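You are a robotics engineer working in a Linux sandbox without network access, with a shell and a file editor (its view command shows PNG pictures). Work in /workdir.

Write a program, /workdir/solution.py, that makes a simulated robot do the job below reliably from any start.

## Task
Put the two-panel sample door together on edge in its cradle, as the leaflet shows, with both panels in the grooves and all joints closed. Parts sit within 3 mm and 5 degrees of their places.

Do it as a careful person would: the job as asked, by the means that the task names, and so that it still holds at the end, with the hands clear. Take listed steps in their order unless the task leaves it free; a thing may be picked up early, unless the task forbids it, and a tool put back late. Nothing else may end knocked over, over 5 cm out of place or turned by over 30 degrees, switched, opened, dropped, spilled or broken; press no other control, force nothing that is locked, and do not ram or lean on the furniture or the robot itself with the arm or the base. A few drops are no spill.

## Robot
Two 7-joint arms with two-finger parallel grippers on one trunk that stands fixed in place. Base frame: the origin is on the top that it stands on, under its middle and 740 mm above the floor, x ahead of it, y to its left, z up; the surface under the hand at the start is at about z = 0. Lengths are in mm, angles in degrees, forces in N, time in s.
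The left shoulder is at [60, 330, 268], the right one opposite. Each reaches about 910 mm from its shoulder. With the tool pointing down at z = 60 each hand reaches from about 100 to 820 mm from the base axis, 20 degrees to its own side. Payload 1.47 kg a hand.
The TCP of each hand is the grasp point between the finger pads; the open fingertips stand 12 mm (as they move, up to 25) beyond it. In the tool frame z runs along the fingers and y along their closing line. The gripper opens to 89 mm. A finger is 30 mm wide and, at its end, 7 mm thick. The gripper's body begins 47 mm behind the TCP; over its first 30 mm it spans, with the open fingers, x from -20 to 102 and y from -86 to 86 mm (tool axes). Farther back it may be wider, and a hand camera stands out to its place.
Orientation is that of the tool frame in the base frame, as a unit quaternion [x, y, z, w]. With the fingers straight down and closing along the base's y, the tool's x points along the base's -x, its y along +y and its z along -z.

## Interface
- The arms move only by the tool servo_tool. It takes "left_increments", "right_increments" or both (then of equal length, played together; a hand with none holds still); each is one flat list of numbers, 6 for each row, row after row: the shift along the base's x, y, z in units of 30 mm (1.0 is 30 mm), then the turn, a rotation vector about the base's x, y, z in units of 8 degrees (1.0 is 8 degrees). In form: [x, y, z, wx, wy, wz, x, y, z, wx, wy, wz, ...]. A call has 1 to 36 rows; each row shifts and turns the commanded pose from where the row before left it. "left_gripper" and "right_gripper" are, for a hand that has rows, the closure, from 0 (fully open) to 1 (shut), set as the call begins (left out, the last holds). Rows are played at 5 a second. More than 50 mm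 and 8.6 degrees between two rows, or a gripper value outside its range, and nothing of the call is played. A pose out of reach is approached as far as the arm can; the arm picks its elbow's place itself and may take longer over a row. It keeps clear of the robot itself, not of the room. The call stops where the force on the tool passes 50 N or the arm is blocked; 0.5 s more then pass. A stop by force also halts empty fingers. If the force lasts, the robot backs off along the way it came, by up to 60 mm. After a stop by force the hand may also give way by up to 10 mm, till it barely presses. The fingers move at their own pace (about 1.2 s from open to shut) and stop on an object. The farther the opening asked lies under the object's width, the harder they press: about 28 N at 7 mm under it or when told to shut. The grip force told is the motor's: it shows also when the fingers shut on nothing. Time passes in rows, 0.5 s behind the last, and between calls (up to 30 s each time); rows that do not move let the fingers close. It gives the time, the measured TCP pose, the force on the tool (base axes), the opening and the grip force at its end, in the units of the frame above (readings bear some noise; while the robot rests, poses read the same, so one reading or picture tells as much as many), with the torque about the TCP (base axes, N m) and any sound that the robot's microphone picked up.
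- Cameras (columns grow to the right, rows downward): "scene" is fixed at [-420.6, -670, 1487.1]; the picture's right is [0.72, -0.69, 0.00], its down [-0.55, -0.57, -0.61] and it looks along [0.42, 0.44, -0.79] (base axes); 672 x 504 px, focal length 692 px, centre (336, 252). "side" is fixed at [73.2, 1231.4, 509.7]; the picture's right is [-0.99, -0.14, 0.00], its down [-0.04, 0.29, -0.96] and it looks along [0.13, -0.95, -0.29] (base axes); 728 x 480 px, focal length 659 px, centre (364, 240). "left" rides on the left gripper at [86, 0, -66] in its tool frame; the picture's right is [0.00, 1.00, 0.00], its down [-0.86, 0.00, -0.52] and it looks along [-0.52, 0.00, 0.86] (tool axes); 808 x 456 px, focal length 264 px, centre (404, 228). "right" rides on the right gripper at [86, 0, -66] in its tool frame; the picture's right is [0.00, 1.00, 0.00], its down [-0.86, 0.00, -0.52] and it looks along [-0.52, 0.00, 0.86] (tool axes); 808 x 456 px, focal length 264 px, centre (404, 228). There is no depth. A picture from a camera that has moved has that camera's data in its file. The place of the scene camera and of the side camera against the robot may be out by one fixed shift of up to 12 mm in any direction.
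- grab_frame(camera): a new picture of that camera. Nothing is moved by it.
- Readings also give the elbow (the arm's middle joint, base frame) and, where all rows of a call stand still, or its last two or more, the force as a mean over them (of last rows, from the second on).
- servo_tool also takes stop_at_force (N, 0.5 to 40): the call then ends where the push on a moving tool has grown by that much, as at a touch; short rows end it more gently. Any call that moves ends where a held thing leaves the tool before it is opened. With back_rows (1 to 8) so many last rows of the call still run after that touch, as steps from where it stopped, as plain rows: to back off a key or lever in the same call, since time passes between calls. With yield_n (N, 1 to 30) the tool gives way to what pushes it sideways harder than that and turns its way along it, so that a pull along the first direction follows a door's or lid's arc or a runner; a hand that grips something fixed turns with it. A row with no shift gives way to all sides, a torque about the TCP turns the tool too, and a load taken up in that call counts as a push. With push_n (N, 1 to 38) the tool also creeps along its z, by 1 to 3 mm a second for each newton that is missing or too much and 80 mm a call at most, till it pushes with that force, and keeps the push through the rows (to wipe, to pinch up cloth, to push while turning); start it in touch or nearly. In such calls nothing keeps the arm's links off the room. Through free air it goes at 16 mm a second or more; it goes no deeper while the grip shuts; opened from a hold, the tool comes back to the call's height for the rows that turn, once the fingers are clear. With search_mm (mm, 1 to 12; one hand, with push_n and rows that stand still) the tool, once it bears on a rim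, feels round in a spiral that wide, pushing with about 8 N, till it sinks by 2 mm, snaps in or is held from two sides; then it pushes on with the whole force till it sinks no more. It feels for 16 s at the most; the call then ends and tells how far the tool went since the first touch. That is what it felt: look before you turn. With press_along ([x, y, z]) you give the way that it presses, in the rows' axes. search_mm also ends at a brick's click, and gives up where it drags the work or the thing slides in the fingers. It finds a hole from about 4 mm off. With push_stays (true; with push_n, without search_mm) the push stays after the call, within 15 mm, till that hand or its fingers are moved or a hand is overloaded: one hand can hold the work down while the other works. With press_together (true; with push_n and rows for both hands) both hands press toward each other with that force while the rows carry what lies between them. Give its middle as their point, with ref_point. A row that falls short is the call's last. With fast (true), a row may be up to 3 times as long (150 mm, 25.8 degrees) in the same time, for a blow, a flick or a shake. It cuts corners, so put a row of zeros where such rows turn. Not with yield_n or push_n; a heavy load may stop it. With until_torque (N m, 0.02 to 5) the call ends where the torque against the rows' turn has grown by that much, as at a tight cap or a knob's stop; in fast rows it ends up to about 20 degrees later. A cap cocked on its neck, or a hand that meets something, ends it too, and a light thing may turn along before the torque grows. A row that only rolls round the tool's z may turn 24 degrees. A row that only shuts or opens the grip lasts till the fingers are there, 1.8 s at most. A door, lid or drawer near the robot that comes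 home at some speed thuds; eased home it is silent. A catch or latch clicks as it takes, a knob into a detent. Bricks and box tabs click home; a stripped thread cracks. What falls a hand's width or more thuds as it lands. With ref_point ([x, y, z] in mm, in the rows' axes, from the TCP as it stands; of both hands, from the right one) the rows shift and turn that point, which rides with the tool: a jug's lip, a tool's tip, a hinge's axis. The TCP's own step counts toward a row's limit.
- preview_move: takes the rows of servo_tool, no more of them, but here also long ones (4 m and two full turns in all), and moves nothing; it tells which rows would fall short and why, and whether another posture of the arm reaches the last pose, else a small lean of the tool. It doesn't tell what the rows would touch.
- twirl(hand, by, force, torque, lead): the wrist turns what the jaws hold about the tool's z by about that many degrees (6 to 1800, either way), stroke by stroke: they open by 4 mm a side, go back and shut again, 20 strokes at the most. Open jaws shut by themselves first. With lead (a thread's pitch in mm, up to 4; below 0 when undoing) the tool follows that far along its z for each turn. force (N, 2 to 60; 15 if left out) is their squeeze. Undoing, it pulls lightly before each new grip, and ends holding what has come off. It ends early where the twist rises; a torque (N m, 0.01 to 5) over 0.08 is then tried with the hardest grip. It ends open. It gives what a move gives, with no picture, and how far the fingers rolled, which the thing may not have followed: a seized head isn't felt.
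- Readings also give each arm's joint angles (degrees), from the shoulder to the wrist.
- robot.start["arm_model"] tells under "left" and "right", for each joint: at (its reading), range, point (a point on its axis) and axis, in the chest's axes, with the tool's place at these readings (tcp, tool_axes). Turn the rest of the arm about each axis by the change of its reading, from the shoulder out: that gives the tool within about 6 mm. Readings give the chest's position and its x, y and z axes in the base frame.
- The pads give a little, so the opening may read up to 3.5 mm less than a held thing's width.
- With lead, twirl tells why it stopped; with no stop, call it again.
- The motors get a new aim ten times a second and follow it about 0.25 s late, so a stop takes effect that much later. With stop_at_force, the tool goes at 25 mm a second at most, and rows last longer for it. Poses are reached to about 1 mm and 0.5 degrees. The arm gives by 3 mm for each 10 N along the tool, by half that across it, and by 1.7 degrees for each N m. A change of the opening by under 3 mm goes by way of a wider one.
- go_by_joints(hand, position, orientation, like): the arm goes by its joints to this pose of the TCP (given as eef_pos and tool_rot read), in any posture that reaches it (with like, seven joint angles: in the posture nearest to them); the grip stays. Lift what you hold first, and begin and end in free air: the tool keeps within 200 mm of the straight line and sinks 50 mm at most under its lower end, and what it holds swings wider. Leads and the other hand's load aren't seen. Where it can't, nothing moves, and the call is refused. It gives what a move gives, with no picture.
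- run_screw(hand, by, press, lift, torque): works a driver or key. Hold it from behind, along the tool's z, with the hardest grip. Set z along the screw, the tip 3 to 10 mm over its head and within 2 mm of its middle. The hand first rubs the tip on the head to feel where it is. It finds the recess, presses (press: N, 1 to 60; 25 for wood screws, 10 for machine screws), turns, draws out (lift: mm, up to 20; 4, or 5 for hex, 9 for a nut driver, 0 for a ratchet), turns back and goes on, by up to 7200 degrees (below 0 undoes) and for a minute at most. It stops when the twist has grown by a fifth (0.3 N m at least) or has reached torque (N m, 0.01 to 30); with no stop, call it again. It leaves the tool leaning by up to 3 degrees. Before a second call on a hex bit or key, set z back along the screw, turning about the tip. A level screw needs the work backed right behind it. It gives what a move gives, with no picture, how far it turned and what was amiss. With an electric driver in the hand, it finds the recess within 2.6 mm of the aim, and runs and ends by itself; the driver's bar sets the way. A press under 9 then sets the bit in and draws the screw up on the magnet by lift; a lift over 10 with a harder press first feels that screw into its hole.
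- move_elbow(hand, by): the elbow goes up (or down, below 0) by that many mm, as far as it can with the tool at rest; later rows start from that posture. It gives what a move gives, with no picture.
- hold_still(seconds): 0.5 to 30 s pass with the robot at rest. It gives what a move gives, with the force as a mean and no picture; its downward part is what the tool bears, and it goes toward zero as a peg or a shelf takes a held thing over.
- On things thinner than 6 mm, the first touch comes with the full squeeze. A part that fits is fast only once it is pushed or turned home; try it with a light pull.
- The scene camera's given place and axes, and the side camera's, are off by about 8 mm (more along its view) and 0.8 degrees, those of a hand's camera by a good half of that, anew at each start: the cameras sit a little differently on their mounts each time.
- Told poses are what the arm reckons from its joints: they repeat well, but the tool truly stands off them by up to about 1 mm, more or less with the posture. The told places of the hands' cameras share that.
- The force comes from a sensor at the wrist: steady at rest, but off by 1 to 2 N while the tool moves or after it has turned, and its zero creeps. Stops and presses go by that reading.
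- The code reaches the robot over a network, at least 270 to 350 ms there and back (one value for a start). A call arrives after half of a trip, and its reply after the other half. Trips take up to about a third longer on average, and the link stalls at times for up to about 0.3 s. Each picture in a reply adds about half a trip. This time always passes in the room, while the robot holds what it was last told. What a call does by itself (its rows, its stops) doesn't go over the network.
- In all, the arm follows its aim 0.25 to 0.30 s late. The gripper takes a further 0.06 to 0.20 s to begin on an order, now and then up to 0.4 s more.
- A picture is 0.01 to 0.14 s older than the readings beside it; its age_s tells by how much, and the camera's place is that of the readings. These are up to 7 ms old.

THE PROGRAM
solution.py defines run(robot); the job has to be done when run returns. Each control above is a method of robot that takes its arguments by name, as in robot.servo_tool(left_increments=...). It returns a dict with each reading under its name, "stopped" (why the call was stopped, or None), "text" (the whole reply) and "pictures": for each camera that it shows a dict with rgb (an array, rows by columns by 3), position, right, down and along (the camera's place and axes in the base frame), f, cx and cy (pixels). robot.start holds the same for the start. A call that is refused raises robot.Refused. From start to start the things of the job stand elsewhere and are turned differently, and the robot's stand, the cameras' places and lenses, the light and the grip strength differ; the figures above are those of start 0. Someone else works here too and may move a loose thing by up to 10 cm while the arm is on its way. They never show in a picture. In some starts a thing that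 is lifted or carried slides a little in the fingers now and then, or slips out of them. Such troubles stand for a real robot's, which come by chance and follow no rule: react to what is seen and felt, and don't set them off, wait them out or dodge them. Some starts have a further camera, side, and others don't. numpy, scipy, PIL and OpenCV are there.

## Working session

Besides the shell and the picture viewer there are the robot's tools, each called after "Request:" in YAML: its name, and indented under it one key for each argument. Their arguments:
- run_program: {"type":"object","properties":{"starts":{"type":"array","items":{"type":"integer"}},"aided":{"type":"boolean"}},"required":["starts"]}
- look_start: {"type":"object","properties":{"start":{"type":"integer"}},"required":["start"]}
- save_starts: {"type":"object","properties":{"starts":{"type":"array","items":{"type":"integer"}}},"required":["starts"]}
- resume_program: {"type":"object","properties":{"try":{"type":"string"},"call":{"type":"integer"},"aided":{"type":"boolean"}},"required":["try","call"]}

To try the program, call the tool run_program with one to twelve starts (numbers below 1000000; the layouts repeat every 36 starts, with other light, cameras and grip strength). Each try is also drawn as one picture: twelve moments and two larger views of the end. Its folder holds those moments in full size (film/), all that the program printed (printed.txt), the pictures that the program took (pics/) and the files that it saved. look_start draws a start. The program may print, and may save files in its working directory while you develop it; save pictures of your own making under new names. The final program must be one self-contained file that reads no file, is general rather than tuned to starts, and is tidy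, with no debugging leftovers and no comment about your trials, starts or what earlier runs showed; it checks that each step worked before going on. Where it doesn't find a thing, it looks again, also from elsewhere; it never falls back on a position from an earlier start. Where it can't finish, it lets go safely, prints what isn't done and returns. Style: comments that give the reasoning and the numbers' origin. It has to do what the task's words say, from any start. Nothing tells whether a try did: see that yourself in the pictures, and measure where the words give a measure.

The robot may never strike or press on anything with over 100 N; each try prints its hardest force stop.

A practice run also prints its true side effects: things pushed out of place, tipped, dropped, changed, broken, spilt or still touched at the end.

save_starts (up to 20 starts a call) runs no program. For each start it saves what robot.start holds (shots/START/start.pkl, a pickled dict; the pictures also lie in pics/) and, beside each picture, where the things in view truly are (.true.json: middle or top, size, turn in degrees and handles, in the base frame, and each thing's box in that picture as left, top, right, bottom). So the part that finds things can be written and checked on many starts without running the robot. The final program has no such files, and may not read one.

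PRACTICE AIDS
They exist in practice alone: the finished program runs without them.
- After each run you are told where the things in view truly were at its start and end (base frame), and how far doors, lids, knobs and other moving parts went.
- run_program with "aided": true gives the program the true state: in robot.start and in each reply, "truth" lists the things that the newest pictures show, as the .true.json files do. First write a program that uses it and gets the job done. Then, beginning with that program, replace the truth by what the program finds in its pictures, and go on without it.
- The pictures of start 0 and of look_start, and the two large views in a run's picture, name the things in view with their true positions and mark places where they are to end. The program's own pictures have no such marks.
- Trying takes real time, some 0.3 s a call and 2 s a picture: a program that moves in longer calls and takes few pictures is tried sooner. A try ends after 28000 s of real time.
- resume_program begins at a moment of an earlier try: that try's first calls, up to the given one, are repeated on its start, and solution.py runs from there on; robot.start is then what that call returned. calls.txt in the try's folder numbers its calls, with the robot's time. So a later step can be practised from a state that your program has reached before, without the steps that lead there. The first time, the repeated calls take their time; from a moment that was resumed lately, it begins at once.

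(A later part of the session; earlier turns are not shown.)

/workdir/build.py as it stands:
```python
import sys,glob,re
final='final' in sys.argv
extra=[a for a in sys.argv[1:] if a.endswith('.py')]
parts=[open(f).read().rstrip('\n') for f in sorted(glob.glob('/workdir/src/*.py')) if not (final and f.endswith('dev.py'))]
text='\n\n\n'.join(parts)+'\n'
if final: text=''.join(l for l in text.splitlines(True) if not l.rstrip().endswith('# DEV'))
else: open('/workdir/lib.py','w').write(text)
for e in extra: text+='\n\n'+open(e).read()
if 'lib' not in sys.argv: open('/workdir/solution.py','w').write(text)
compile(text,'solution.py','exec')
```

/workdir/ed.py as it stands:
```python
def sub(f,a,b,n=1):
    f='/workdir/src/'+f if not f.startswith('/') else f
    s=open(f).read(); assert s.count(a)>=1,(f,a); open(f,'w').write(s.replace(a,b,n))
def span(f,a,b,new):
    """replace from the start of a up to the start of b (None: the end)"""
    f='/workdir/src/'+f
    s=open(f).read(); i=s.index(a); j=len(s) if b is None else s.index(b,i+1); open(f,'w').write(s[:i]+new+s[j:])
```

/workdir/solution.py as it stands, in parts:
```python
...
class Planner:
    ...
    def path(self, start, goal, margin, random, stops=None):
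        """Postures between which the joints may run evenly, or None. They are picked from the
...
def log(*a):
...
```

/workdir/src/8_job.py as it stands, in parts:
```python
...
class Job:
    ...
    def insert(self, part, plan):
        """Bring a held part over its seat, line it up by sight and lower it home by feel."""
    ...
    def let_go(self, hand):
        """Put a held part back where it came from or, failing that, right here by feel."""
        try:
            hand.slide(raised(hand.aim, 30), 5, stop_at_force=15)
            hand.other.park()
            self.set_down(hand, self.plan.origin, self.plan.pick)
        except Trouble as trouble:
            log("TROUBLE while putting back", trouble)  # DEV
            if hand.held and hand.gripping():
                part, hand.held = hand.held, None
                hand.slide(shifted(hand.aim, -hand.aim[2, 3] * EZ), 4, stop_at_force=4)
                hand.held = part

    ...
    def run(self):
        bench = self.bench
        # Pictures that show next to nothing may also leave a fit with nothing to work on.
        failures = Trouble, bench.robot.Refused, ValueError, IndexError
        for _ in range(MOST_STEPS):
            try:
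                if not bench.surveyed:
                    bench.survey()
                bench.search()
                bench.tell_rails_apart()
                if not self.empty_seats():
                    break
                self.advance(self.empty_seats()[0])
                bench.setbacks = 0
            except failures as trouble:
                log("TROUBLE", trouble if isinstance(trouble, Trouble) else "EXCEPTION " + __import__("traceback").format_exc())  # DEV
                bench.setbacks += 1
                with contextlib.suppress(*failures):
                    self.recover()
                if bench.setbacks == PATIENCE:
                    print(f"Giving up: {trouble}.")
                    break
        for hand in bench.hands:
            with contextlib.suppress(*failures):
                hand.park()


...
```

```bash
cd /workdir && cat src/7_fallen.py
```

```text
# ----------------------------------------------------------------------------------------------
# A fallen panel is wider than the grip opens, and too thin for a finger to get under it. So the
# fingertips drag it to the side of a fixture, and one finger then tips it up against that. One
# that leans on something is pushed along till it stands out far enough for a grasp.
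# A footprint is the level frame on the table under a panel, with x along its long edges.
# ----------------------------------------------------------------------------------------------

FLAT = pose(HALF_PANEL[0] * EZ, turn(EY, 90))       # a lying panel, in its footprint
FOOT = np.array([-HALF_PANEL[2], 0, 2])             # the middle of the edge that it tips about
TIPPED = pose(FOOT + 2 * EX, turn(EY, 30)) @ pose(HALF_PANEL[2] * EZ)
DRAG_OPENING = 70   # the fingertips then stand 16 inside the long edges
RUB = 8             # half a stroke of the rubbing that goes with a drag
PUSHES = np.outer(range(15, 330, 15), both(1)).ravel()      # enough to get past the leaflet
STANDOFF = 28       # from the fixture, which leaves the panel room to be turned square to it

Shift = namedtuple("Shift", "hand stroke tools end")    # end: the panel's pose afterwards


def tipping_pose(tilt, reach, lean, yaw, spin):
    """The open hand with a corner of one fingertip at `reach` from the foot, `tilt` above the
    table. It leans away from the foot, and by `spin` along the panel's edge."""
    axes = turn(EY, lean) @ -np.c_[EY, EX, EZ] @ turn(EZ, yaw) @ turn(EY, spin)
    corner = np.array([15, -FULL_OPENING / 2, fingertip(FULL_OPENING)])
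    return pose(FOOT + reach * bearing(0, tilt), axes) @ pose(-corner)


# The finger comes down behind the free edge, presses on it and lifts it by friction. By a tilt of
# 25 degrees the edge has ridden onto the pad, which can then slide on under the panel.
TIPPING = np.array([tipping_pose(*stage) for stage in [
    (-0.4, 154, 5, 8, 0), (-0.4, 144, 5, 8, 0), (14, 144, 5, 8, 25), (25, 144, 10, -3, 25),
    (32, 141, 30, 0, 25), (41, 134, 30, 0, 0)]])
# The same by the other corner, and by the other finger.
TIPPINGS = np.array([np.diag([1, side, 1, 1]) @ TIPPING @ np.diag([side * finger, finger, 1, 1])
                     for side in both(-1) for finger in both(-1)])


def upper_normal(panel):
    return panel.pose[:3, 0] * np.copysign(1, panel.pose[2, 0])


def footprint(panel):
    along = Rotation.align_vectors(EZ, upper_normal(panel))[0].apply(panel.pose[:3, 2])
    return pose(panel.place * (1, 1, 0), np.c_[along, np.cross(EZ, along), EZ])


def is_flat(panel):
    return panel.points()[:, 2].max() < 2 * HALF_PANEL[0] + 4


def level_line(panel):
    """The level direction in a panel's face: an edge's, if one slopes by under 1.5 degrees."""
    edges = [edge for edge in panel.pose[:3, 1:3].T if abs(edge[2]) < 0.026 or is_flat(panel)]
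    return unit((edges + [np.cross(EZ, panel.pose[:3, 0])])[0] * (1, 1, 0))


def facing_like(footprints, other):
    """The footprints, or their half turns, whichever are turned less against another."""
    opposed = footprints[..., :3, 0] @ other[:3, 0] < 0
    return footprints @ pose(axes=turn(EZ, 180 * opposed))


def drag_cost(footprints, other):
    """A degree of turning takes as long as 3 mm of the way."""
    angle = np.degrees(np.arccos(np.abs(footprints[..., :3, 0] @ other[:3, 0]).clip(0, 1)))
    return length(footprints[..., :3, 3] - other[:3, 3]) + 3 * angle


def docks_near(bench, place):
    """Footprints with the foot against a fixture's side, of which 35 to each hand back it."""
    docks = []
    for fixture in bench.having(CRADLE, BLOCK, RACK):       # not the leaflet, which stands loose
        for side in pose(axes=turn(EZ, range(0, 360, 90))):
            out, along, _ = np.abs(fixture.shape.high @ side[:3, :3])
            abreast = carry(inverse(fixture.pose @ side), place[None])[0, 1]
            docks += [fixture.pose @ side @ pose((out - FOOT[0], y, 0)) for y in
                      np.unique((abreast + np.arange(-900, 901, 30)).clip(*both(along - 35)))]
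    return np.array(docks)


def plan_tipping(bench, panel, dock, goals):
    """A transfer that begins with tipping the panel up at a dock, or None.

    goals: pairs of a pose and the travel into it, the preferred first.
    """
    room, tipped = bench.room([panel]), dock @ TIPPED
    for goal, tools in itertools.product(goals, dock @ TIPPINGS):
        way = np.r_[raised(tools[:1], LIFT), tools]
        if room.gap(moved(way, hand_balls(FULL_OPENING)), table=-FAR).min() < 4:
            continue
        grasp = inverse(tipped) @ tools[-1], 2 * HALF_PANEL[0], 0, True, 0, FULL_OPENING, 10
        plan = plan_transfer(bench, panel, tipped, np.rec.array([grasp], GRASP), *goal)
        joints = plan and plan.hand.approach(way, FULL_OPENING, panel)
        if joints is not None:
            return plan._replace(pick=Stroke(FULL_OPENING, joints), tipping=tools)
    return None


def plan_shift(bench, panel, ways, opening, end, margin):
    """The first of some runs of tool poses that a hand can come down to and go along, or None."""
    room = bench.room([panel])
    for tools in ways:
        way = np.r_[raised(tools[:1], LIFT), tools[::6]]
        if room.gap(moved(np.r_[way, tools], hand_balls(opening)), table=-5).min() > margin:
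            for hand in sorted(bench.hands, key=lambda h: length(h.arm.shoulder - panel.place)):
                joints = hand.approach(way, opening, panel)
                if joints is not None:
                    return Shift(hand, Stroke(opening, joints), tools, end)
    return None


def touching(point, normal, closing, opening):
    """Tool poses, the most upright first, whose fingertips touch a plane about a point of it.
    Aslant, they do so with their edges, which lie 15 from their middles."""
    leans = turn(closing, sorted(range(-40, 41, 10), key=abs))[:, None]
    axes = leans @ turn(EZ, (0, 180)) @ np.c_[np.cross(EZ, closing), closing, -EZ]
    tips = point + 15 * np.abs(normal @ axes)[..., :1] * normal
    return pose(tips, axes).reshape(-1, 4, 4) @ pose(-fingertip(opening) * EZ)


def gaps_along(room, poses):
    """The gaps that a panel leaves in some poses, to all but the table."""
    return room.gap(moved(poses, np.pad(PANEL.probes[::5], ((0, 0), (0, 1)))), table=-FAR)


def plan_push(bench, panel, by):
    """The way to push a leaning panel along its level line, with the shut fingers low down
    behind its edge, or None. Unlike a drag, this puts no load on what it leans on."""
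    ahead, normal, room = unit(by), upper_normal(panel), bench.room()
    uphill = unit(EZ - normal[2] * normal)
    # The fingers' backs, 12 from their middle, start 12 behind the edge.
    behind = panel.place - (np.ptp(panel.points() @ ahead) / 2 + 24) * ahead
    ways = [straight_way(tool, shifted(tool, by + 12 * ahead), 25)
            for depth in (15, 6, 2) for up in (-30, -45, 0)
            for tool in touching(behind + up * uphill - depth * normal, normal, ahead, 0)
            if room.gap(moved(straight_way(tool, raised(tool, LIFT), 5), hand_balls(0))).min() > 0]
    return plan_shift(bench, panel, ways, 0, shifted(panel.pose, by), 0)


def plan_drag(bench, panel, end):
    """The way to drag a panel straight to a footprint with both fingertips on it, or None.

    Their friction can shift the panel, but twist it only while it is sliding anyway. So they rub
    it to and fro as they go, and even then it follows but 0.6 of their turn.
    """
    start, level = footprint(panel), level_line(panel)
    end, normal = facing_like(end, start), upper_normal(panel)
    if normal[2] < 0.85:        # on a steeper slope they would push away what it leans on
        return None
    rows = np.arange(6 * max(4, int(drag_cost(start, end) / 20)) + 1)
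    rubbing = pose(np.outer(RUB * np.sin(rows * np.pi / 3), level @ start[:3, :3]),
                   turn(EZ, (1 / 0.6 - 1) * difference(start, end)[5] * rows / rows[-1]))
    moves = straight_way(start, end, len(rows)) @ rubbing @ inverse(start)
    spot = panel.place + HALF_PANEL[0] * normal
    ways = [moves @ tool for closing in [level, np.cross(EZ, level)][:1 + is_flat(panel)]
            for tool in touching(spot, normal, closing, DRAG_OPENING)]
    ways.sort(key=lambda tools: tools[0, :3, 2] @ normal)
    return plan_shift(bench, panel, ways, DRAG_OPENING, end @ FLAT, 3)


def plan_route(bench, panel, ends, is_usable):
    """The first shift on a route to the nearest usable one of some footprints, or None."""
    here, flat, room, random = footprint(panel), is_flat(panel), bench.room([panel]), bench.random
    stops = here @ pose(random.normal(0, 140, (900, 3)) * (1, 1, 0),
                        turn(EZ, random.normal(0, 40, 900) * random.integers(0, 2, 900)))
    lanes = here @ pose(np.kron(PUSHES[4::3, None], [EX, EY]))      # the ways out of a narrow place
    stops = np.r_[lanes, pose(ends[:, :3, 3], here[:3, :3]), stops]
    stops = stops[bench.free_room(panel, stops @ FLAT) > 4][:120]
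    # Pushed along what it leans on, a panel goes on leaning.
    leaning = pose(np.outer([] if flat else PUSHES[4::3], level_line(panel))) @ here
    nodes = np.r_[[here, here], ends, stops, leaning]
    as_it_lies = [0, *range(len(nodes) - len(leaning), len(nodes))]
    costs = np.array([drag_cost(nodes, node) for node in nodes]) + 40
    if not flat:    # there's no telling how it will come down, so look again soon
        costs[as_it_lies] *= 3
        costs = np.maximum(costs, costs.T)
    # Node 1 stands for having arrived: it is one step from each end, and from nowhere else.
    costs[1] = costs[:, 1] = np.inf
    costs[1, 2:2 + len(ends)] = 1

    @cache
    def first_step(j):
        push = j in as_it_lies and plan_push(bench, panel, (nodes[j] - here)[:3, 3])
        return push or plan_drag(bench, panel, nodes[j])

    def is_clear(i, j):
        if j == 1:
            return np.isfinite(costs[j, i]) and is_usable(i - 2)
        lying = inverse(here) @ panel.pose if i in as_it_lies else FLAT
        gaps = gaps_along(room, straight_way(nodes[i], facing_like(nodes[j], nodes[i]), 15) @ lying)
        needed = min(gaps[0], 7 * flat) - 3 if i in as_it_lies else 4
        return gaps.min() > needed and (i > 0 or first_step(j))

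    route = clear_route(costs, is_clear, 1500)
    return route and first_step(route[1])


def plan_overhang(bench, panel, goals):
    """The shortest push after which a grasp takes a leaning panel to one of some goals, or None."""
    room, (low, high) = bench.room([panel]), bench.extent
    for by in np.outer(PUSHES, level_line(panel)):
        end = shifted(panel.pose, by)
        gaps = gaps_along(room, straight_way(panel.pose, end, 15))
        if gaps.min() > min(gaps[0], 0) - 3 - length(by) / 20 and low[1] < end[1, 3] < high[1]:
            grasps = with_room(room, end, grasps_of(PANEL))[0]
            if any(plan_transfer(bench, panel, end, grasps, *goal) for goal in goals):
                if push := plan_push(bench, panel, by):
                    return push
    return None


def plan_retrieval(bench, panel, goals):
    """The next step in getting a fallen panel to a goal: a Shift, a Transfer or None."""
    if not is_flat(panel) and (push := plan_overhang(bench, panel, goals)):
        return push
    here, docks = footprint(panel), docks_near(bench, panel.place)
    docks = docks[bench.free_room(panel, docks @ pose(STANDOFF * EX) @ FLAT) > RUB]
    tipping = cache(lambda i: plan_tipping(bench, panel, docks[i], goals))
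    for i in np.argsort(drag_cost(docks, here))[:2 * is_flat(panel)]:
        off = np.abs(difference(pose(), inverse(docks[i]) @ facing_like(here, docks[i])))[[0, 1, 5]]
        if (off < (2.5, 7, 1.5)).all() and tipping(i):
            return tipping(i)
        if (off < (STANDOFF + 8, 15, 7)).all() and tipping(i):
            # Rubbed along the fixture, with the fingers going on by a little, it comes flush.
            if drag := plan_drag(bench, panel, docks[i] @ pose(-6 * EX)):
                return drag
    return plan_route(bench, panel, docks @ pose(STANDOFF * EX), tipping)


def shift_panel(panel, plan):
    """From above the start of a push or a drag, carry it out and see where the panel has got to."""
    hand, bench = plan.hand, plan.hand.bench
    if plan.stroke.opening == DRAG_OPENING:
        if not hand.slide(shifted(plan.tools[0], -12 * EZ), 4, stop_at_force=3):
            raise Trouble("the fingers don't meet the fallen panel")
        hand.press(plan.tools[[0] * 5], 4, -EZ)
        caught = hand.press(plan.tools, 4, -EZ, stop_at_force=15)
    else:
        caught = any(hand.slide(tool, 4, stop_at_force=5) for tool in plan.tools[[0, -1]])
        hand.slide(shifted(hand.aim, 10 * unit((plan.tools[0] - plan.tools[-1])[:3, 3])), 4)
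    hand.slide(raised(hand.aim, LIFT), 12)
    bench.bodies.remove(panel)
    seen = find_near([hand.snap()], PANEL, plan.end, bench.bodies, (0.1, 8, 8, 15, 0.1, 0.1))
    log("  dragged", plan.stroke.opening, difference(panel.pose, plan.end)[:3], "off", seen and difference(plan.end, seen.pose))  # DEV
    if seen and is_flat(seen):
        bench.bodies.append(seen)
    else:
        bench.unsure += [plan.end[:3, 3], panel.place]
    if caught:
        raise Trouble("the fallen panel is caught on something")


def tip_up(hand, tools):
    """From behind a docked panel's edge, tip it up till it stands between the open fingers."""
    inward = unit(tools[1, :3, 3] - tools[0, :3, 3])
    hand.slide(shifted(tools[1], 10 * inward), 2, stop_at_force=5)
    hand.press([tools[1]] * 8, 7, inward)
    for start, end, slope in zip(tools[1:], tools[2:], (0.12, 0.35)):     # toward the foot
        hand.press(straight_way(start, end, 15), 7, unit(inward - slope * EZ))
        if apart(hand.tool, end)[0] > 25:       # with nothing to press on, the tool creeps on
            raise Trouble("the finger has slid off the fallen panel's edge")
    if any(hand.slide(tool, 3, stop_at_force=15) for tool in tools[4:]):
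        raise Trouble("the finger didn't get under the fallen panel")
```

```bash
cd /workdir && cat > /tmp/e1.py <<'EOF'
import sys; sys.path.insert(0,'/workdir')
from ed import sub
sub('8_job.py','''        except Trouble as trouble:
            log("TROUBLE while putting back", trouble)  # DEV
''','''        except Trouble:
            log("TROUBLE while putting back", __import__("sys").exc_info()[1])  # DEV
''')
sub('8_job.py','''                    print(f"Giving up: {trouble}.")
                    break
''','''                    print(f"Giving up: {trouble}.")
                    break
                print(f"Looking again: {trouble}.")
''')
EOF
python3 /tmp/e1.py && python3 build.py lib && python3 build.py final && wc solution.py && awk 'length>100' solution.py | wc -l; grep -n -E '\blog\(|record\(|DEV|NAMES|GROOVE_LOG|Spy|watch\(|open\(|pickle|truth|print\(' solution.py; python3 -m pyflakes solution.py 2>&1 | head; python3 - <<'EOF'
import ast,re,collections
src=open('/workdir/solution.py').read()
tree=ast.parse(src)
# top-level names and methods unused
loads=collections.Counter()
for n in ast.walk(tree):
    if isinstance(n,ast.Name) and isinstance(n.ctx,ast.Load): loads[n.id]+=1
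    if isinstance(n,ast.Attribute) and isinstance(n.ctx,ast.Load): loads[n.attr]+=1
for n in ast.walk(tree):
    if isinstance(n,(ast.FunctionDef,ast.ClassDef)) and not loads[n.name]: print('unused def',n.name)
    if isinstance(n,ast.Attribute) and isinstance(n.ctx,ast.Store) and not loads[n.attr]: print('unused attr',n.attr)
    if isinstance(n,(ast.Import,ast.ImportFrom)):
        for a in n.names:
            if not loads[(a.asname or a.name)]: print('unused import',a.name)
for n in tree.body:
    if isinstance(n,ast.Assign):
        for t in ast.walk(n):
            if isinstance(t,ast.Name) and isinstance(t.ctx,ast.Store) and not loads[t.id]: print('unused const',t.id)
for f in ast.walk(tree):
    if isinstance(f,ast.FunctionDef):
        st={x.id for x in ast.walk(f) if isinstance(x,ast.Name) and isinstance(x.ctx,ast.Store)}|{a.arg for a in f.args.args}
        ld={x.id for x in ast.walk(f) if isinstance(x,ast.Name) and isinstance(x.ctx,ast.Load)}
        un=st-ld-{'_','self'}
        if un: print('unused local',f.name,un)
# undefined globals
import builtins,symtable
top=symtable.symtable(src,'s','exec')
defined={s.get_name() for s in top.get_symbols() if s.is_assigned() or s.is_imported() or s.is_namespace()}
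def walk(t):
    for s in t.get_symbols():
        if s.is_global() and s.get_name() not in defined and not hasattr(builtins,s.get_name()): print('undefined',t.get_name(),s.get_name())
    for c in t.get_children(): walk(c)
walk(top)
EOF
python3 -c "import solution"; mkdir -p keep/src_041 && cp src/* keep/src_041/ && cp solution.py keep/final_041.py
```

```text
  2500  15723 126958 solution.py
0
845:            signs[i] += lanes.mean() * min(1, breadth / 4 - 1) * np.log(uneven.clip(0.1, 1) / 0.26)
1868:def footprint(panel):
1972:    start, level = footprint(panel), level_line(panel)
1989:    here, flat, room, random = footprint(panel), is_flat(panel), bench.room([panel]), bench.random
2042:    here, docks = footprint(panel), docks_near(bench, panel.place)
2488:                    print(f"Giving up: {trouble}.")
2490:                print(f"Looking again: {trouble}.")
2500:    print("Not in place: " + ", ".join(wanting) + "." if wanting else "The door is together.")
python3.13: No module named pyflakes
unused def __init__
unused def __init__
unused def __init__
unused def __init__
unused def __init__
unused def __init__
unused def __init__
unused def __init__
unused def __init__
unused def __init__
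```

Request:
run_program:
  starts: [168,169,170,171,172,173,174,175,176,177,178,179]

```text
start 168: the program ran to its end; ended at 1040 s after 500 calls; force stops 0; side effects: none; picture: runs/041_start168/film.png
truly, at the start (base frame, mm): grooved door stile middle [162.0, 543.0, 23.0], turned -141.0 degrees; grooved door stile middle [194.0, 170.0, 23.0], turned -99.0 degrees; door end rail middle [433.0, 273.0, 10.0], turned -13.0 degrees; twin-grooved door rail middle [599.0, 399.0, 10.0], turned 159.0 degrees; door end rail middle [450.0, 447.0, 10.0], turned 54.0 degrees; small primed panel middle [320.0, -50.0, 78.0], turned -90.0 degrees; small primed panel middle [390.0, -50.0, 78.0], turned -90.0 degrees; leaflet middle [616.0, -8.0, 133.0], turned -90.0 degrees
truly, at the end (base frame, mm): grooved door stile middle [325.0, 270.0, 35.0], turned 90.0 degrees; grooved door stile middle [325.0, 270.0, 210.0], turned -90.0 degrees; door end rail middle [325.0, 123.0, 122.0], turned 90.0 degrees; twin-grooved door rail middle [325.0, 270.0, 122.0], turned 90.0 degrees; door end rail middle [325.0, 418.0, 122.0], turned -90.0 degrees; small primed panel middle [325.0, 344.0, 121.0], turned -90.0 degrees; small primed panel middle [325.0, 197.0, 121.0], turned -90.0 degrees; thick washer middle [240.0, -545.0, 24.0], turned -90.0 degrees; thick washer middle [240.0, -495.0, 24.0], turned -90.0 degrees
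Looking again: a part has slipped out of the fingers.
Looking again: a part has slipped out of the fingers.
The door is together.

start 169: the program ran to its end; ended at 934 s after 452 calls; force stops 0; side effects: none; picture: runs/041_start169/film.png
truly, at the start (base frame, mm): grooved door stile middle [143.0, 623.0, 23.0], turned -123.0 degrees; grooved door stile middle [198.0, 244.0, 23.0], turned -97.0 degrees; door end rail middle [454.0, 693.0, 22.0], turned 140.0 degrees; twin-grooved door rail middle [542.0, 636.0, 10.0], turned 26.0 degrees; door end rail middle [595.0, 769.0, 10.0], turned 52.0 degrees; small primed panel middle [320.0, 150.0, 78.0], turned -90.0 degrees; small primed panel middle [390.0, 150.0, 78.0], turned -90.0 degrees; leaflet middle [535.0, 270.0, 133.0], turned -86.0 degrees; drilled jig plate middle [324.0, -275.0, 16.0], turned -90.0 degrees
truly, at the end (base frame, mm): grooved door stile middle [325.0, 470.0, 35.0], turned -90.0 degrees; grooved door stile middle [325.0, 470.0, 210.0], turned 90.0 degrees; door end rail middle [325.0, 323.0, 122.0], turned 90.0 degrees; twin-grooved door rail middle [325.0, 470.0, 122.0], turned 90.0 degrees; door end rail middle [325.0, 618.0, 122.0], turned -90.0 degrees; small primed panel middle [325.0, 397.0, 121.0], turned 90.0 degrees; small primed panel middle [325.0, 544.0, 121.0], turned 90.0 degrees
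The door is together.

start 170: the program ran to its end; ended at 853 s after 433 calls; force stops 0; side effects: none; picture: runs/041_start170/film.png
truly, at the start (base frame, mm): grooved door stile middle [118.0, 88.0, 23.0], turned 74.0 degrees; grooved door stile middle [181.0, -318.0, 23.0], turned -98.0 degrees; door end rail middle [366.0, -6.0, 10.0], turned -177.0 degrees; twin-grooved door rail middle [460.0, 70.0, 10.0], turned -9.0 degrees; door end rail middle [319.0, 352.0, 10.0], turned 82.0 degrees; small primed panel middle [270.0, -400.0, 78.0], turned -90.0 degrees; small primed panel middle [340.0, -400.0, 78.0], turned -90.0 degrees; leaflet middle [490.0, -396.0, 133.0], turned -81.0 degrees
truly, at the end (base frame, mm): grooved door stile middle [275.0, -80.0, 35.0], turned 90.0 degrees; grooved door stile middle [275.0, -80.0, 210.0], turned -90.0 degrees; door end rail middle [276.0, -228.0, 122.0], turned 90.0 degrees; twin-grooved door rail middle [275.0, -81.0, 122.0], turned -89.0 degrees; door end rail middle [275.0, 67.0, 122.0], turned -90.0 degrees; small primed panel middle [275.0, -155.0, 121.0], turned 90.0 degrees; small primed panel middle [275.0, -7.0, 121.0], turned -90.0 degrees
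The door is together.

start 171: the program ran to its end; ended at 1221 s after 684 calls; force stops 0; side effects: none; picture: runs/041_start171/film.png
truly, at the start (base frame, mm): grooved door stile middle [182.0, 203.0, 23.0], turned 178.0 degrees; grooved door stile middle [152.0, -100.0, 23.0], turned -84.0 degrees; door end rail middle [465.0, 153.0, 10.0], turned -87.0 degrees; twin-grooved door rail middle [427.0, 26.0, 12.0], turned 132.0 degrees; door end rail middle [144.0, 127.0, 10.0], turned -84.0 degrees; small primed panel middle [321.0, -350.0, 78.0], turned -90.0 degrees; small primed panel middle [390.0, -350.0, 78.0], turned -90.0 degrees; leaflet middle [571.0, -322.0, 133.0], turned -94.0 degrees
truly, at the end (base frame, mm): grooved door stile middle [325.0, -29.0, 35.0], turned -90.0 degrees; grooved door stile middle [325.0, -29.0, 210.0], turned 90.0 degrees; door end rail middle [325.0, -177.0, 122.0], turned 91.0 degrees; twin-grooved door rail middle [325.0, -29.0, 122.0], turned -90.0 degrees; door end rail middle [325.0, 118.0, 122.0], turned -90.0 degrees; small primed panel middle [325.0, -102.0, 121.0], turned -90.0 degrees; small primed panel middle [325.0, 45.0, 121.0], turned -90.0 degrees
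Looking again: the left arm finds no clear way.
Looking again: the left arm finds no clear way.
Looking again: the left arm finds no clear way.
The door is together.

start 172: the program ran to its end; ended at 885 s after 448 calls; force stops 0; side effects: none; picture: runs/041_start172/film.png
truly, at the start (base frame, mm): grooved door stile middle [17.0, 606.0, 23.0], turned -83.0 degrees; grooved door stile middle [172.0, 201.0, 23.0], turned -99.0 degrees; door end rail middle [220.0, 748.0, 32.0], turned 105.0 degrees; twin-grooved door rail middle [198.0, 831.0, 10.0], turned -54.0 degrees; door end rail middle [137.0, 694.0, 14.0], turned -167.0 degrees; small primed panel middle [270.0, 100.0, 78.0], turned -90.0 degrees; small primed panel middle [339.0, 100.0, 78.0], turned -90.0 degrees; leaflet middle [531.0, 223.0, 133.0], turned -87.0 degrees
truly, at the end (base frame, mm): grooved door stile middle [275.0, 420.0, 35.0], turned -90.0 degrees; grooved door stile middle [276.0, 420.0, 210.0], turned 90.0 degrees; door end rail middle [275.0, 567.0, 122.0], turned -90.0 degrees; twin-grooved door rail middle [275.0, 420.0, 122.0], turned -90.0 degrees; door end rail middle [275.0, 272.0, 122.0], turned 90.0 degrees; small primed panel middle [275.0, 495.0, 121.0], turned 90.0 degrees; small primed panel middle [275.0, 346.0, 121.0], turned -90.0 degrees
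The door is together.

start 173: the program ran to its end; ended at 1263 s after 623 calls; force stops 0; side effects: none; picture: runs/041_start173/film.png
truly, at the start (base frame, mm): grooved door stile middle [122.0, 2.0, 23.0], turned -85.0 degrees; grooved door stile middle [196.0, -227.0, 23.0], turned -88.0 degrees; door end rail middle [415.0, 329.0, 10.0], turned -98.0 degrees; twin-grooved door rail middle [376.0, 119.0, 32.0], turned -153.0 degrees; door end rail middle [415.0, 88.0, 10.0], turned 162.0 degrees; small primed panel middle [271.0, -400.0, 78.0], turned -90.0 degrees; small primed panel middle [340.0, -400.0, 78.0], turned -90.0 degrees; leaflet middle [499.0, -419.0, 133.0], turned -82.0 degrees
truly, at the end (base frame, mm): grooved door stile middle [275.0, -80.0, 35.0], turned 90.0 degrees; grooved door stile middle [275.0, -80.0, 210.0], turned -90.0 degrees; door end rail middle [276.0, -227.0, 122.0], turned 90.0 degrees; twin-grooved door rail middle [275.0, -80.0, 122.0], turned -90.0 degrees; door end rail middle [275.0, 68.0, 122.0], turned -90.0 degrees; small primed panel middle [275.0, -154.0, 121.0], turned -89.0 degrees; small primed panel middle [275.0, -6.0, 121.0], turned -90.0 degrees
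Looking again: a part has slipped out of the fingers.
Looking again: a part has slipped out of the fingers.
Looking again: a part has slipped out of the fingers.
The door is together.

start 174: the program ran to its end; ended at 1177 s after 601 calls; force stops 0; side effects: none; picture: runs/041_start174/film.png
truly, at the start (base frame, mm): grooved door stile middle [146.0, 136.0, 23.0], turned 88.0 degrees; grooved door stile middle [212.0, -151.0, 23.0], turned -89.0 degrees; door end rail middle [474.0, 194.0, 10.0], turned -73.0 degrees; twin-grooved door rail middle [203.0, 242.0, 36.0], turned -72.0 degrees; door end rail middle [451.0, -8.0, 10.0], turned 174.0 degrees; small primed panel middle [320.0, -350.0, 78.0], turned -90.0 degrees; small primed panel middle [390.0, -350.0, 78.0], turned -90.0 degrees; leaflet middle [567.0, -376.0, 133.0], turned -99.0 degrees
truly, at the end (base frame, mm): grooved door stile middle [325.0, -30.0, 35.0], turned 90.0 degrees; grooved door stile middle [325.0, -30.0, 210.0], turned -90.0 degrees; door end rail middle [325.0, 117.0, 122.0], turned -90.0 degrees; twin-grooved door rail middle [325.0, -30.0, 122.0], turned 90.0 degrees; door end rail middle [325.0, -178.0, 122.0], turned 90.0 degrees; small primed panel middle [326.0, 44.0, 121.0], turned 90.0 degrees; small primed panel middle [326.0, -103.0, 121.0], turned -90.0 degrees
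Looking again: a part doesn't go in.
The door is together.

start 175: the program ran to its end; ended at 1157 s after 566 calls; force stops 0; side effects: none; picture: runs/041_start175/film.png
truly, at the start (base frame, mm): grooved door stile middle [144.0, 85.0, 23.0], turned -178.0 degrees; grooved door stile middle [187.0, -342.0, 23.0], turned -107.0 degrees; door end rail middle [154.0, 200.0, 10.0], turned 97.0 degrees; twin-grooved door rail middle [313.0, 168.0, 36.0], turned 85.0 degrees; door end rail middle [462.0, -58.0, 10.0], turned 122.0 degrees; small primed panel middle [321.0, -450.0, 78.0], turned -90.0 degrees; small primed panel middle [390.0, -450.0, 78.0], turned -90.0 degrees; leaflet middle [552.0, -469.0, 133.0], turned -82.0 degrees
truly, at the end (base frame, mm): grooved door stile middle [325.0, -130.0, 35.0], turned -90.0 degrees; grooved door stile middle [325.0, -130.0, 210.0], turned -90.0 degrees; door end rail middle [325.0, -277.0, 122.0], turned 89.0 degrees; twin-grooved door rail middle [325.0, -130.0, 122.0], turned -89.0 degrees; door end rail middle [325.0, 17.0, 122.0], turned -90.0 degrees; small primed panel middle [325.0, -57.0, 121.0], turned -90.0 degrees; small primed panel middle [326.0, -204.0, 121.0], turned -90.0 degrees
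Looking again: the fingers met something on their way down.
Looking again: the fingers didn't close on the part.
Looking again: the fingers didn't close on the part.
The door is together.

start 176: the program ran to its end; ended at 844 s after 419 calls; force stops 0; side effects: none; picture: runs/041_start176/film.png
truly, at the start (base frame, mm): grooved door stile middle [112.0, 574.0, 23.0], turned 67.0 degrees; grooved door stile middle [217.0, 134.0, 23.0], turned -84.0 degrees; door end rail middle [413.0, 369.0, 10.0], turned -176.0 degrees; twin-grooved door rail middle [549.0, 498.0, 10.0], turned -45.0 degrees; door end rail middle [419.0, 560.0, 10.0], turned -122.0 degrees; small primed panel middle [320.0, 50.0, 78.0], turned -90.0 degrees; small primed panel middle [390.0, 50.0, 78.0], turned -90.0 degrees; leaflet middle [578.0, 187.0, 133.0], turned -87.0 degrees
truly, at the end (base frame, mm): grooved door stile middle [325.0, 370.0, 35.0], turned 90.0 degrees; grooved door stile middle [325.0, 370.0, 210.0], turned 90.0 degrees; door end rail middle [325.0, 223.0, 122.0], turned 90.0 degrees; twin-grooved door rail middle [325.0, 370.0, 122.0], turned -90.0 degrees; door end rail middle [325.0, 518.0, 122.0], turned -90.0 degrees; small primed panel middle [325.0, 297.0, 121.0], turned -90.0 degrees; small primed panel middle [325.0, 443.0, 121.0], turned -90.0 degrees
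The door is together.

start 177: the program ran to its end; ended at 888 s after 421 calls; force stops 0; side effects: none; picture: runs/041_start177/film.png
truly, at the start (base frame, mm): grooved door stile middle [629.0, 476.0, 23.0], turned 75.0 degrees; grooved door stile middle [160.0, 174.0, 23.0], turned -94.0 degrees; door end rail middle [385.0, 727.0, 28.0], turned -119.0 degrees; twin-grooved door rail middle [155.0, 683.0, 10.0], turned -51.0 degrees; door end rail middle [173.0, 468.0, 10.0], turned 22.0 degrees; small primed panel middle [320.0, 50.0, 78.0], turned -90.0 degrees; small primed panel middle [390.0, 50.0, 78.0], turned -90.0 degrees; leaflet middle [536.0, 3.0, 133.0], turned -94.0 degrees
truly, at the end (base frame, mm): grooved door stile middle [325.0, 371.0, 35.0], turned 90.0 degrees; grooved door stile middle [325.0, 370.0, 210.0], turned 90.0 degrees; door end rail middle [325.0, 518.0, 122.0], turned -90.0 degrees; twin-grooved door rail middle [325.0, 371.0, 122.0], turned 90.0 degrees; door end rail middle [325.0, 223.0, 122.0], turned 90.0 degrees; small primed panel middle [325.0, 296.0, 121.0], turned -90.0 degrees; small primed panel middle [325.0, 444.0, 121.0], turned -90.0 degrees
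The door is together.

start 178: the program ran to its end; ended at 1081 s after 551 calls; force stops 0; side effects: none; picture: runs/041_start178/film.png
truly, at the start (base frame, mm): grooved door stile middle [287.0, 218.0, 23.0], turned 175.0 degrees; grooved door stile middle [216.0, -149.0, 23.0], turned -102.0 degrees; door end rail middle [530.0, 24.0, 10.0], turned 135.0 degrees; twin-grooved door rail middle [582.0, 268.0, 10.0], turned -2.0 degrees; door end rail middle [572.0, -22.0, 22.0], turned -120.0 degrees; small primed panel middle [321.0, -350.0, 78.0], turned -90.0 degrees; small primed panel middle [390.0, -350.0, 78.0], turned -90.0 degrees; leaflet middle [562.0, -313.0, 133.0], turned -94.0 degrees
truly, at the end (base frame, mm): grooved door stile middle [325.0, -30.0, 35.0], turned -90.0 degrees; grooved door stile middle [325.0, -30.0, 210.0], turned 90.0 degrees; door end rail middle [325.0, 118.0, 122.0], turned -90.0 degrees; twin-grooved door rail middle [325.0, -29.0, 122.0], turned 90.0 degrees; door end rail middle [325.0, -177.0, 122.0], turned 90.0 degrees; small primed panel middle [325.0, -103.0, 121.0], turned -90.0 degrees; small primed panel middle [325.0, 44.0, 121.0], turned 90.0 degrees
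Looking again: a part is no longer where it was.
Looking again: a part has slipped out of the fingers.
The door is together.

start 179: the program ran to its end; ended at 857 s after 420 calls; force stops 0; side effects: none; picture: runs/041_start179/film.png
truly, at the start (base frame, mm): grooved door stile middle [219.0, 265.0, 23.0], turned -76.0 degrees; grooved door stile middle [158.0, -87.0, 23.0], turned -67.0 degrees; door end rail middle [337.0, 316.0, 36.0], turned 15.0 degrees; twin-grooved door rail middle [587.0, 236.0, 10.0], turned 132.0 degrees; door end rail middle [503.0, 68.0, 10.0], turned -45.0 degrees; small primed panel middle [321.0, -300.0, 78.0], turned -90.0 degrees; small primed panel middle [390.0, -300.0, 78.0], turned -90.0 degrees; leaflet middle [571.0, -284.0, 133.0], turned -78.0 degrees
truly, at the end (base frame, mm): grooved door stile middle [325.0, 20.0, 35.0], turned 90.0 degrees; grooved door stile middle [325.0, 20.0, 210.0], turned -90.0 degrees; door end rail middle [325.0, 167.0, 122.0], turned -90.0 degrees; twin-grooved door rail middle [325.0, 20.0, 122.0], turned 90.0 degrees; door end rail middle [325.0, -128.0, 122.0], turned 90.0 degrees; small primed panel middle [325.0, -54.0, 121.0], turned -90.0 degrees; small primed panel middle [325.0, 93.0, 121.0], turned 90.0 degrees; thick washer middle [240.0, -745.0, 24.0], turned -90.0 degrees
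The door is together.
```

View /workdir/runs/041_start171/film.png

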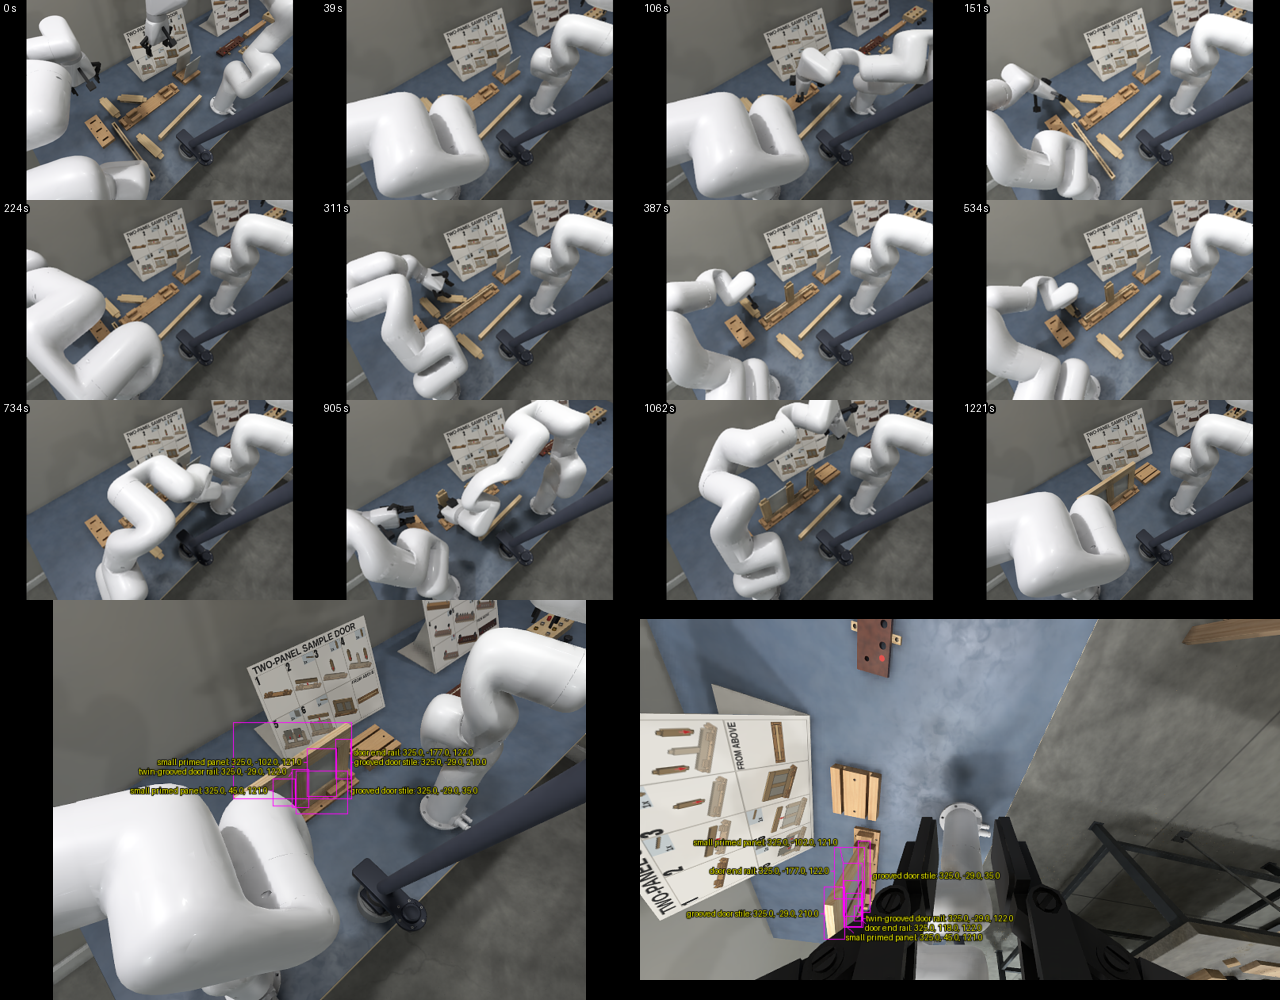

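```bash
cd /workdir && ls runs/041_start171 && head -c 1500 runs/041_start171/calls.txt; cat lg.sh tr.sh drops.py dr.sh mkresume.py
```

```text
calls.txt
film
film.png
pics
printed.txt
solution.py
1 1.1 s servo_tool
2 2.1 s servo_tool
3 4.5 s go_by_joints
4 6.9 s go_by_joints
5 10.2 s go_by_joints
6 11.5 s hold_still
7 11.8 s grab_frame
8 14.9 s go_by_joints
9 16.1 s hold_still
10 16.4 s grab_frame
11 21.9 s go_by_joints
12 23.2 s hold_still
13 23.5 s grab_frame
14 26.0 s go_by_joints
15 27.3 s hold_still
16 27.6 s grab_frame
17 29.8 s go_by_joints
18 31.1 s hold_still
19 31.4 s grab_frame
20 34.1 s go_by_joints
21 35.3 s hold_still
22 35.6 s grab_frame
23 39.2 s go_by_joints
24 41.7 s go_by_joints
25 43.0 s hold_still
26 43.2 s grab_frame
27 47.2 s go_by_joints
28 48.5 s hold_still
29 48.8 s grab_frame
30 51.3 s go_by_joints
31 52.6 s hold_still
32 52.9 s grab_frame
33 57.8 s go_by_joints
34 59.1 s hold_still
35 59.4 s grab_frame
36 64.5 s go_by_joints
37 65.7 s hold_still
38 66.0 s grab_frame
39 69.8 s go_by_joints
40 71.0 s hold_still
41 71.3 s grab_frame
42 105.6 s go_by_joints
43 106.9 s hold_still
44 107.2 s grab_frame
45 110.6 s go_by_joints
46 111.9 s hold_still
47 112.2 s grab_frame
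48 116.3 s go_by_joints
49 117.6 s hold_still
50 117.9 s grab_frame
51 121.6 s go_by_joints
52 123.7 s go_by_joints
53 126.2 s go_by_joints
54 128.6 s go_by_joints
55 129.9 s hold_still
56 130.2 s grab_frame
57 133.6 s go_by_joints
58 136.3 s go_by_joints
59 137.7 s go_by_joints
60 139.0 s hold_still
61 139.3 s grab_frame
62 142.8 s go_by_joints
63 144.1 s hold_still
64 144.3 s grab_frame
65 151.3 s go_by_joints
66 152.6 s hold_still
67 152.8 s grab_frame
68 156.9 s go_by_joints
69#!/bin/sh
# lg.sh run start [pattern to drop]
grep -v -E "\] (leg|slide|open_to|text|calibrated|surveyed|REFUSED${3:+|$3})" runs/$1_start$2/log.txt | sed -e 's/array//g; s/np.float64//g; s/ u[0-9]*\]/]/' | cut -c1-${W:-170}
#!/bin/sh
# troubles of each start of a run
for d in runs/$1_start*; do t=$(grep -hE 'TROUBLE|FORGET|no look' $d/log.txt | cut -d' ' -f1,5- | sed 's/TROUBLE //;s/\.[0-9]*//g' | cut -c2-46 | head -${N:-8} | tr '\n' ';'); [ -n "$t" ] && echo "${d##*start}: $t"; done
echo -n "misses: "; grep -h "] inserted" runs/$1_start*/log.txt | sed 's/.*inserted//;s/\[//;s/\]//' | awk '$3>1.3||$3<-1.3{printf "%s ",$3}'; echo
from data import *
# (run, start, true centres of the panels at the end, which drop)
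CASES=[('016',67,(466,-425,49),-1),('026',11,(344,-504,3),1),('026',11,(383,-326,29),1),('026',12,(398,288,32),0),('026',32,(466,7,29),-1),('026',33,(357,51,84),-1),
('026',35,(373,-450,3),1),('026',0,(382,-381,17),0),('026',0,(423,-45,58),1),('026',4,(340,-399,88),0),('026',4,(451,-386,20),1),('026',8,(352,-312,29),1),
('026',17,(377,-186,8),1),('026',17,(474,-244,81),1),('026',20,(386,-181,3),0),('026',26,(420,-502,46),1),('026',28,(315,112,92),0)]
def case(k):
    run,s,c,which=CASES[k]
    L=open(f'runs/{run}_start{s}/log.txt').read().splitlines()
    ps=[int(l.split()[1][1:]) for l,m in zip(L,L[1:]) if 'has slipped' in l for _ in [0] if any('FORGET panel' in x for x in L[L.index(l):L.index(l)+4])]
    p=ps[which]+1
    job,V=bench_at(run,s,p)
    return job,V[p:p+5],V[p+5:p+29],np.array(c,float)
if __name__=='__main__':
    ims=[]
    for k in range(len(CASES)):
        job,V,more,c=case(k)
        v=max(V,key=lambda v:-v.eye[0]-1000*(not v.sight(c)[1]))
        ims.append(crop(v,[],c,half=85,z=1))
    mont(ims,'v/a.png',6,1.3)
#!/bin/sh
# what happened after the first injected drop
for s in $2; do echo "--- $s"; sed -n "/${FROM:-INJECTED}/,\$p" runs/$1_start$s/log.txt | grep -E "INJECTED|TROUBLE|advance|dragged|\] pick|FORGET" | sed -e 's/ t[0-9]* u[0-9]*\]//; s/array//g; s/\.[0-9]*//g; s/cost.*width//; s/== advance//;s/TROUBLE/!/;s/ -0 / 0 /g;s/\[ /[/g;s/ \]/]/g' | grep -v "has slipped" | cut -c2-${W:-90} | head -${N:-30}; done
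"""python3 mkresume.py RUN START PIC -> x_state.py with resumed(robot) -> Job"""
from data import *
import base64
run,s,i=sys.argv[1],sys.argv[2],int(sys.argv[3])
job,V=bench_at(run,s,i); b=job.bench
st={k:v for k,v in b.robot.start.items() if k!='truth'}
data=dict(start=st,cams={h.name:(h.camera.error,h.camera.table_warmth) for h in b.hands},
  bodies=[(NAMES[x.shape],x.pose) for x in b.bodies],extent=b.extent,fences=b.fences)
def plain(x):
    if isinstance(x,dict): return {k:plain(v) for k,v in x.items()}
    if isinstance(x,(list,tuple)): return [plain(v) for v in x]
    if isinstance(x,(np.ndarray,np.generic)): return x.tolist()
    return x
open('x_state.py','w').write('STATE = '+repr(plain(data))+'''
def resumed(robot):
    now = robot.start
    spy = Spy.__new__(Spy)
    spy.robot, spy.start, spy.Refused, spy.count = robot, STATE["start"], robot.Refused, 0
    record("start", spy.start, spy.start["pictures"])
    job = Job(spy); bench = job.bench; bench.state = now
    shapes = {v: k for k, v in NAMES.items()}
    for hand in bench.hands:
        hand.aim = hand.tool
        hand.camera.error, hand.camera.table_warmth = map(np.array, STATE["cams"][hand.name])
    bench.bodies = [Body(shapes[n], np.array(p)) for n, p in STATE["bodies"]]
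    for b in bench.having(END_RAIL, TWIN_RAIL):
        b.grooves = np.array([2.0 if b.shape is TWIN_RAIL else -2, 2])
    bench.cradle, bench.extent, bench.surveyed = bench.bodies[0], np.array(STATE["extent"]), True
    bench.fences = [tuple(map(np.array, f)) for f in STATE["fences"]]
    log("surveyed", [h.camera.error for h in bench.hands])
    return job
''')
for n,p in data['bodies']:
    if n=='panel': print(p.round(2))
```

```bash
cd /workdir && python3 build.py && grep -c DEV solution.py
```

```text
31
```

Request:
run_program:
  starts: [171,174,175]
  aided: true

```text
start 171: the program ran to its end; ended at 975 s after 513 calls; force stops 0; side effects: none; picture: runs/042_start171/film.png
truly, at the start (base frame, mm): grooved door stile middle [182.0, 203.0, 23.0], turned 178.0 degrees; grooved door stile middle [152.0, -100.0, 23.0], turned -84.0 degrees; door end rail middle [465.0, 153.0, 10.0], turned -87.0 degrees; twin-grooved door rail middle [427.0, 26.0, 12.0], turned 132.0 degrees; door end rail middle [144.0, 127.0, 10.0], turned -84.0 degrees; small primed panel middle [321.0, -350.0, 78.0], turned -90.0 degrees; small primed panel middle [390.0, -350.0, 78.0], turned -90.0 degrees; leaflet middle [571.0, -322.0, 133.0], turned -94.0 degrees
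truly, at the end (base frame, mm): grooved door stile middle [325.0, -30.0, 35.0], turned -90.0 degrees; grooved door stile middle [325.0, -30.0, 210.0], turned 90.0 degrees; door end rail middle [325.0, -177.0, 122.0], turned 90.0 degrees; twin-grooved door rail middle [325.0, -30.0, 122.0], turned -90.0 degrees; door end rail middle [325.0, 117.0, 122.0], turned -90.0 degrees; small primed panel middle [324.0, -103.0, 121.0], turned -90.0 degrees; small primed panel middle [325.0, 44.0, 121.0], turned -90.0 degrees
Looking again: the fingers met something on their way down.
The door is together.

start 174: the program ran to its end; ended at 1762 s after 905 calls; force stops 0; side effects: none; picture: runs/042_start174/film.png
truly, at the start (base frame, mm): grooved door stile middle [146.0, 136.0, 23.0], turned 88.0 degrees; grooved door stile middle [212.0, -151.0, 23.0], turned -89.0 degrees; door end rail middle [474.0, 194.0, 10.0], turned -73.0 degrees; twin-grooved door rail middle [203.0, 242.0, 36.0], turned -72.0 degrees; door end rail middle [451.0, -8.0, 10.0], turned 174.0 degrees; small primed panel middle [320.0, -350.0, 78.0], turned -90.0 degrees; small primed panel middle [390.0, -350.0, 78.0], turned -90.0 degrees; leaflet middle [567.0, -376.0, 133.0], turned -99.0 degrees
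truly, at the end (base frame, mm): grooved door stile middle [325.0, -30.0, 35.0], turned 90.0 degrees; grooved door stile middle [326.0, -30.0, 210.0], turned -90.0 degrees; door end rail middle [326.0, 118.0, 122.0], turned -90.0 degrees; twin-grooved door rail middle [325.0, -30.0, 122.0], turned 90.0 degrees; door end rail middle [325.0, -178.0, 122.0], turned 90.0 degrees; small primed panel middle [325.0, -103.0, 121.0], turned -90.0 degrees; small primed panel middle [326.0, 44.0, 121.0], turned 90.0 degrees
Looking again: a part has slipped out of the fingers.
Looking again: the fingers met something on their way down.
Looking again: the left arm finds no clear way.
Looking again: the left arm finds no clear way.
Looking again: a part has slipped out of the fingers.
Looking again: a part has slipped out of the fingers.
Looking again: a part has slipped out of the fingers.
Looking again: a part has slipped out of the fingers.
The door is together.

start 175: the program ran to its end; ended at 1138 s after 547 calls; force stops 0; side effects: none; picture: runs/042_start175/film.png
truly, at the start (base frame, mm): grooved door stile middle [144.0, 85.0, 23.0], turned -178.0 degrees; grooved door stile middle [187.0, -342.0, 23.0], turned -107.0 degrees; door end rail middle [154.0, 200.0, 10.0], turned 97.0 degrees; twin-grooved door rail middle [313.0, 168.0, 36.0], turned 85.0 degrees; door end rail middle [462.0, -58.0, 10.0], turned 122.0 degrees; small primed panel middle [321.0, -450.0, 78.0], turned -90.0 degrees; small primed panel middle [390.0, -450.0, 78.0], turned -90.0 degrees; leaflet middle [552.0, -469.0, 133.0], turned -82.0 degrees
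truly, at the end (base frame, mm): grooved door stile middle [325.0, -130.0, 35.0], turned -90.0 degrees; grooved door stile middle [325.0, -130.0, 210.0], turned -90.0 degrees; door end rail middle [325.0, -277.0, 122.0], turned 90.0 degrees; twin-grooved door rail middle [325.0, -130.0, 122.0], turned -90.0 degrees; door end rail middle [325.0, 17.0, 122.0], turned -90.0 degrees; small primed panel middle [325.0, -203.0, 121.0], turned 90.0 degrees; small primed panel middle [325.0, -57.0, 121.0], turned 90.0 degrees
Looking again: the fingers met something on their way down.
Looking again: the fingers didn't close on the part.
Looking again: the fingers didn't close on the part.
The door is together.
```

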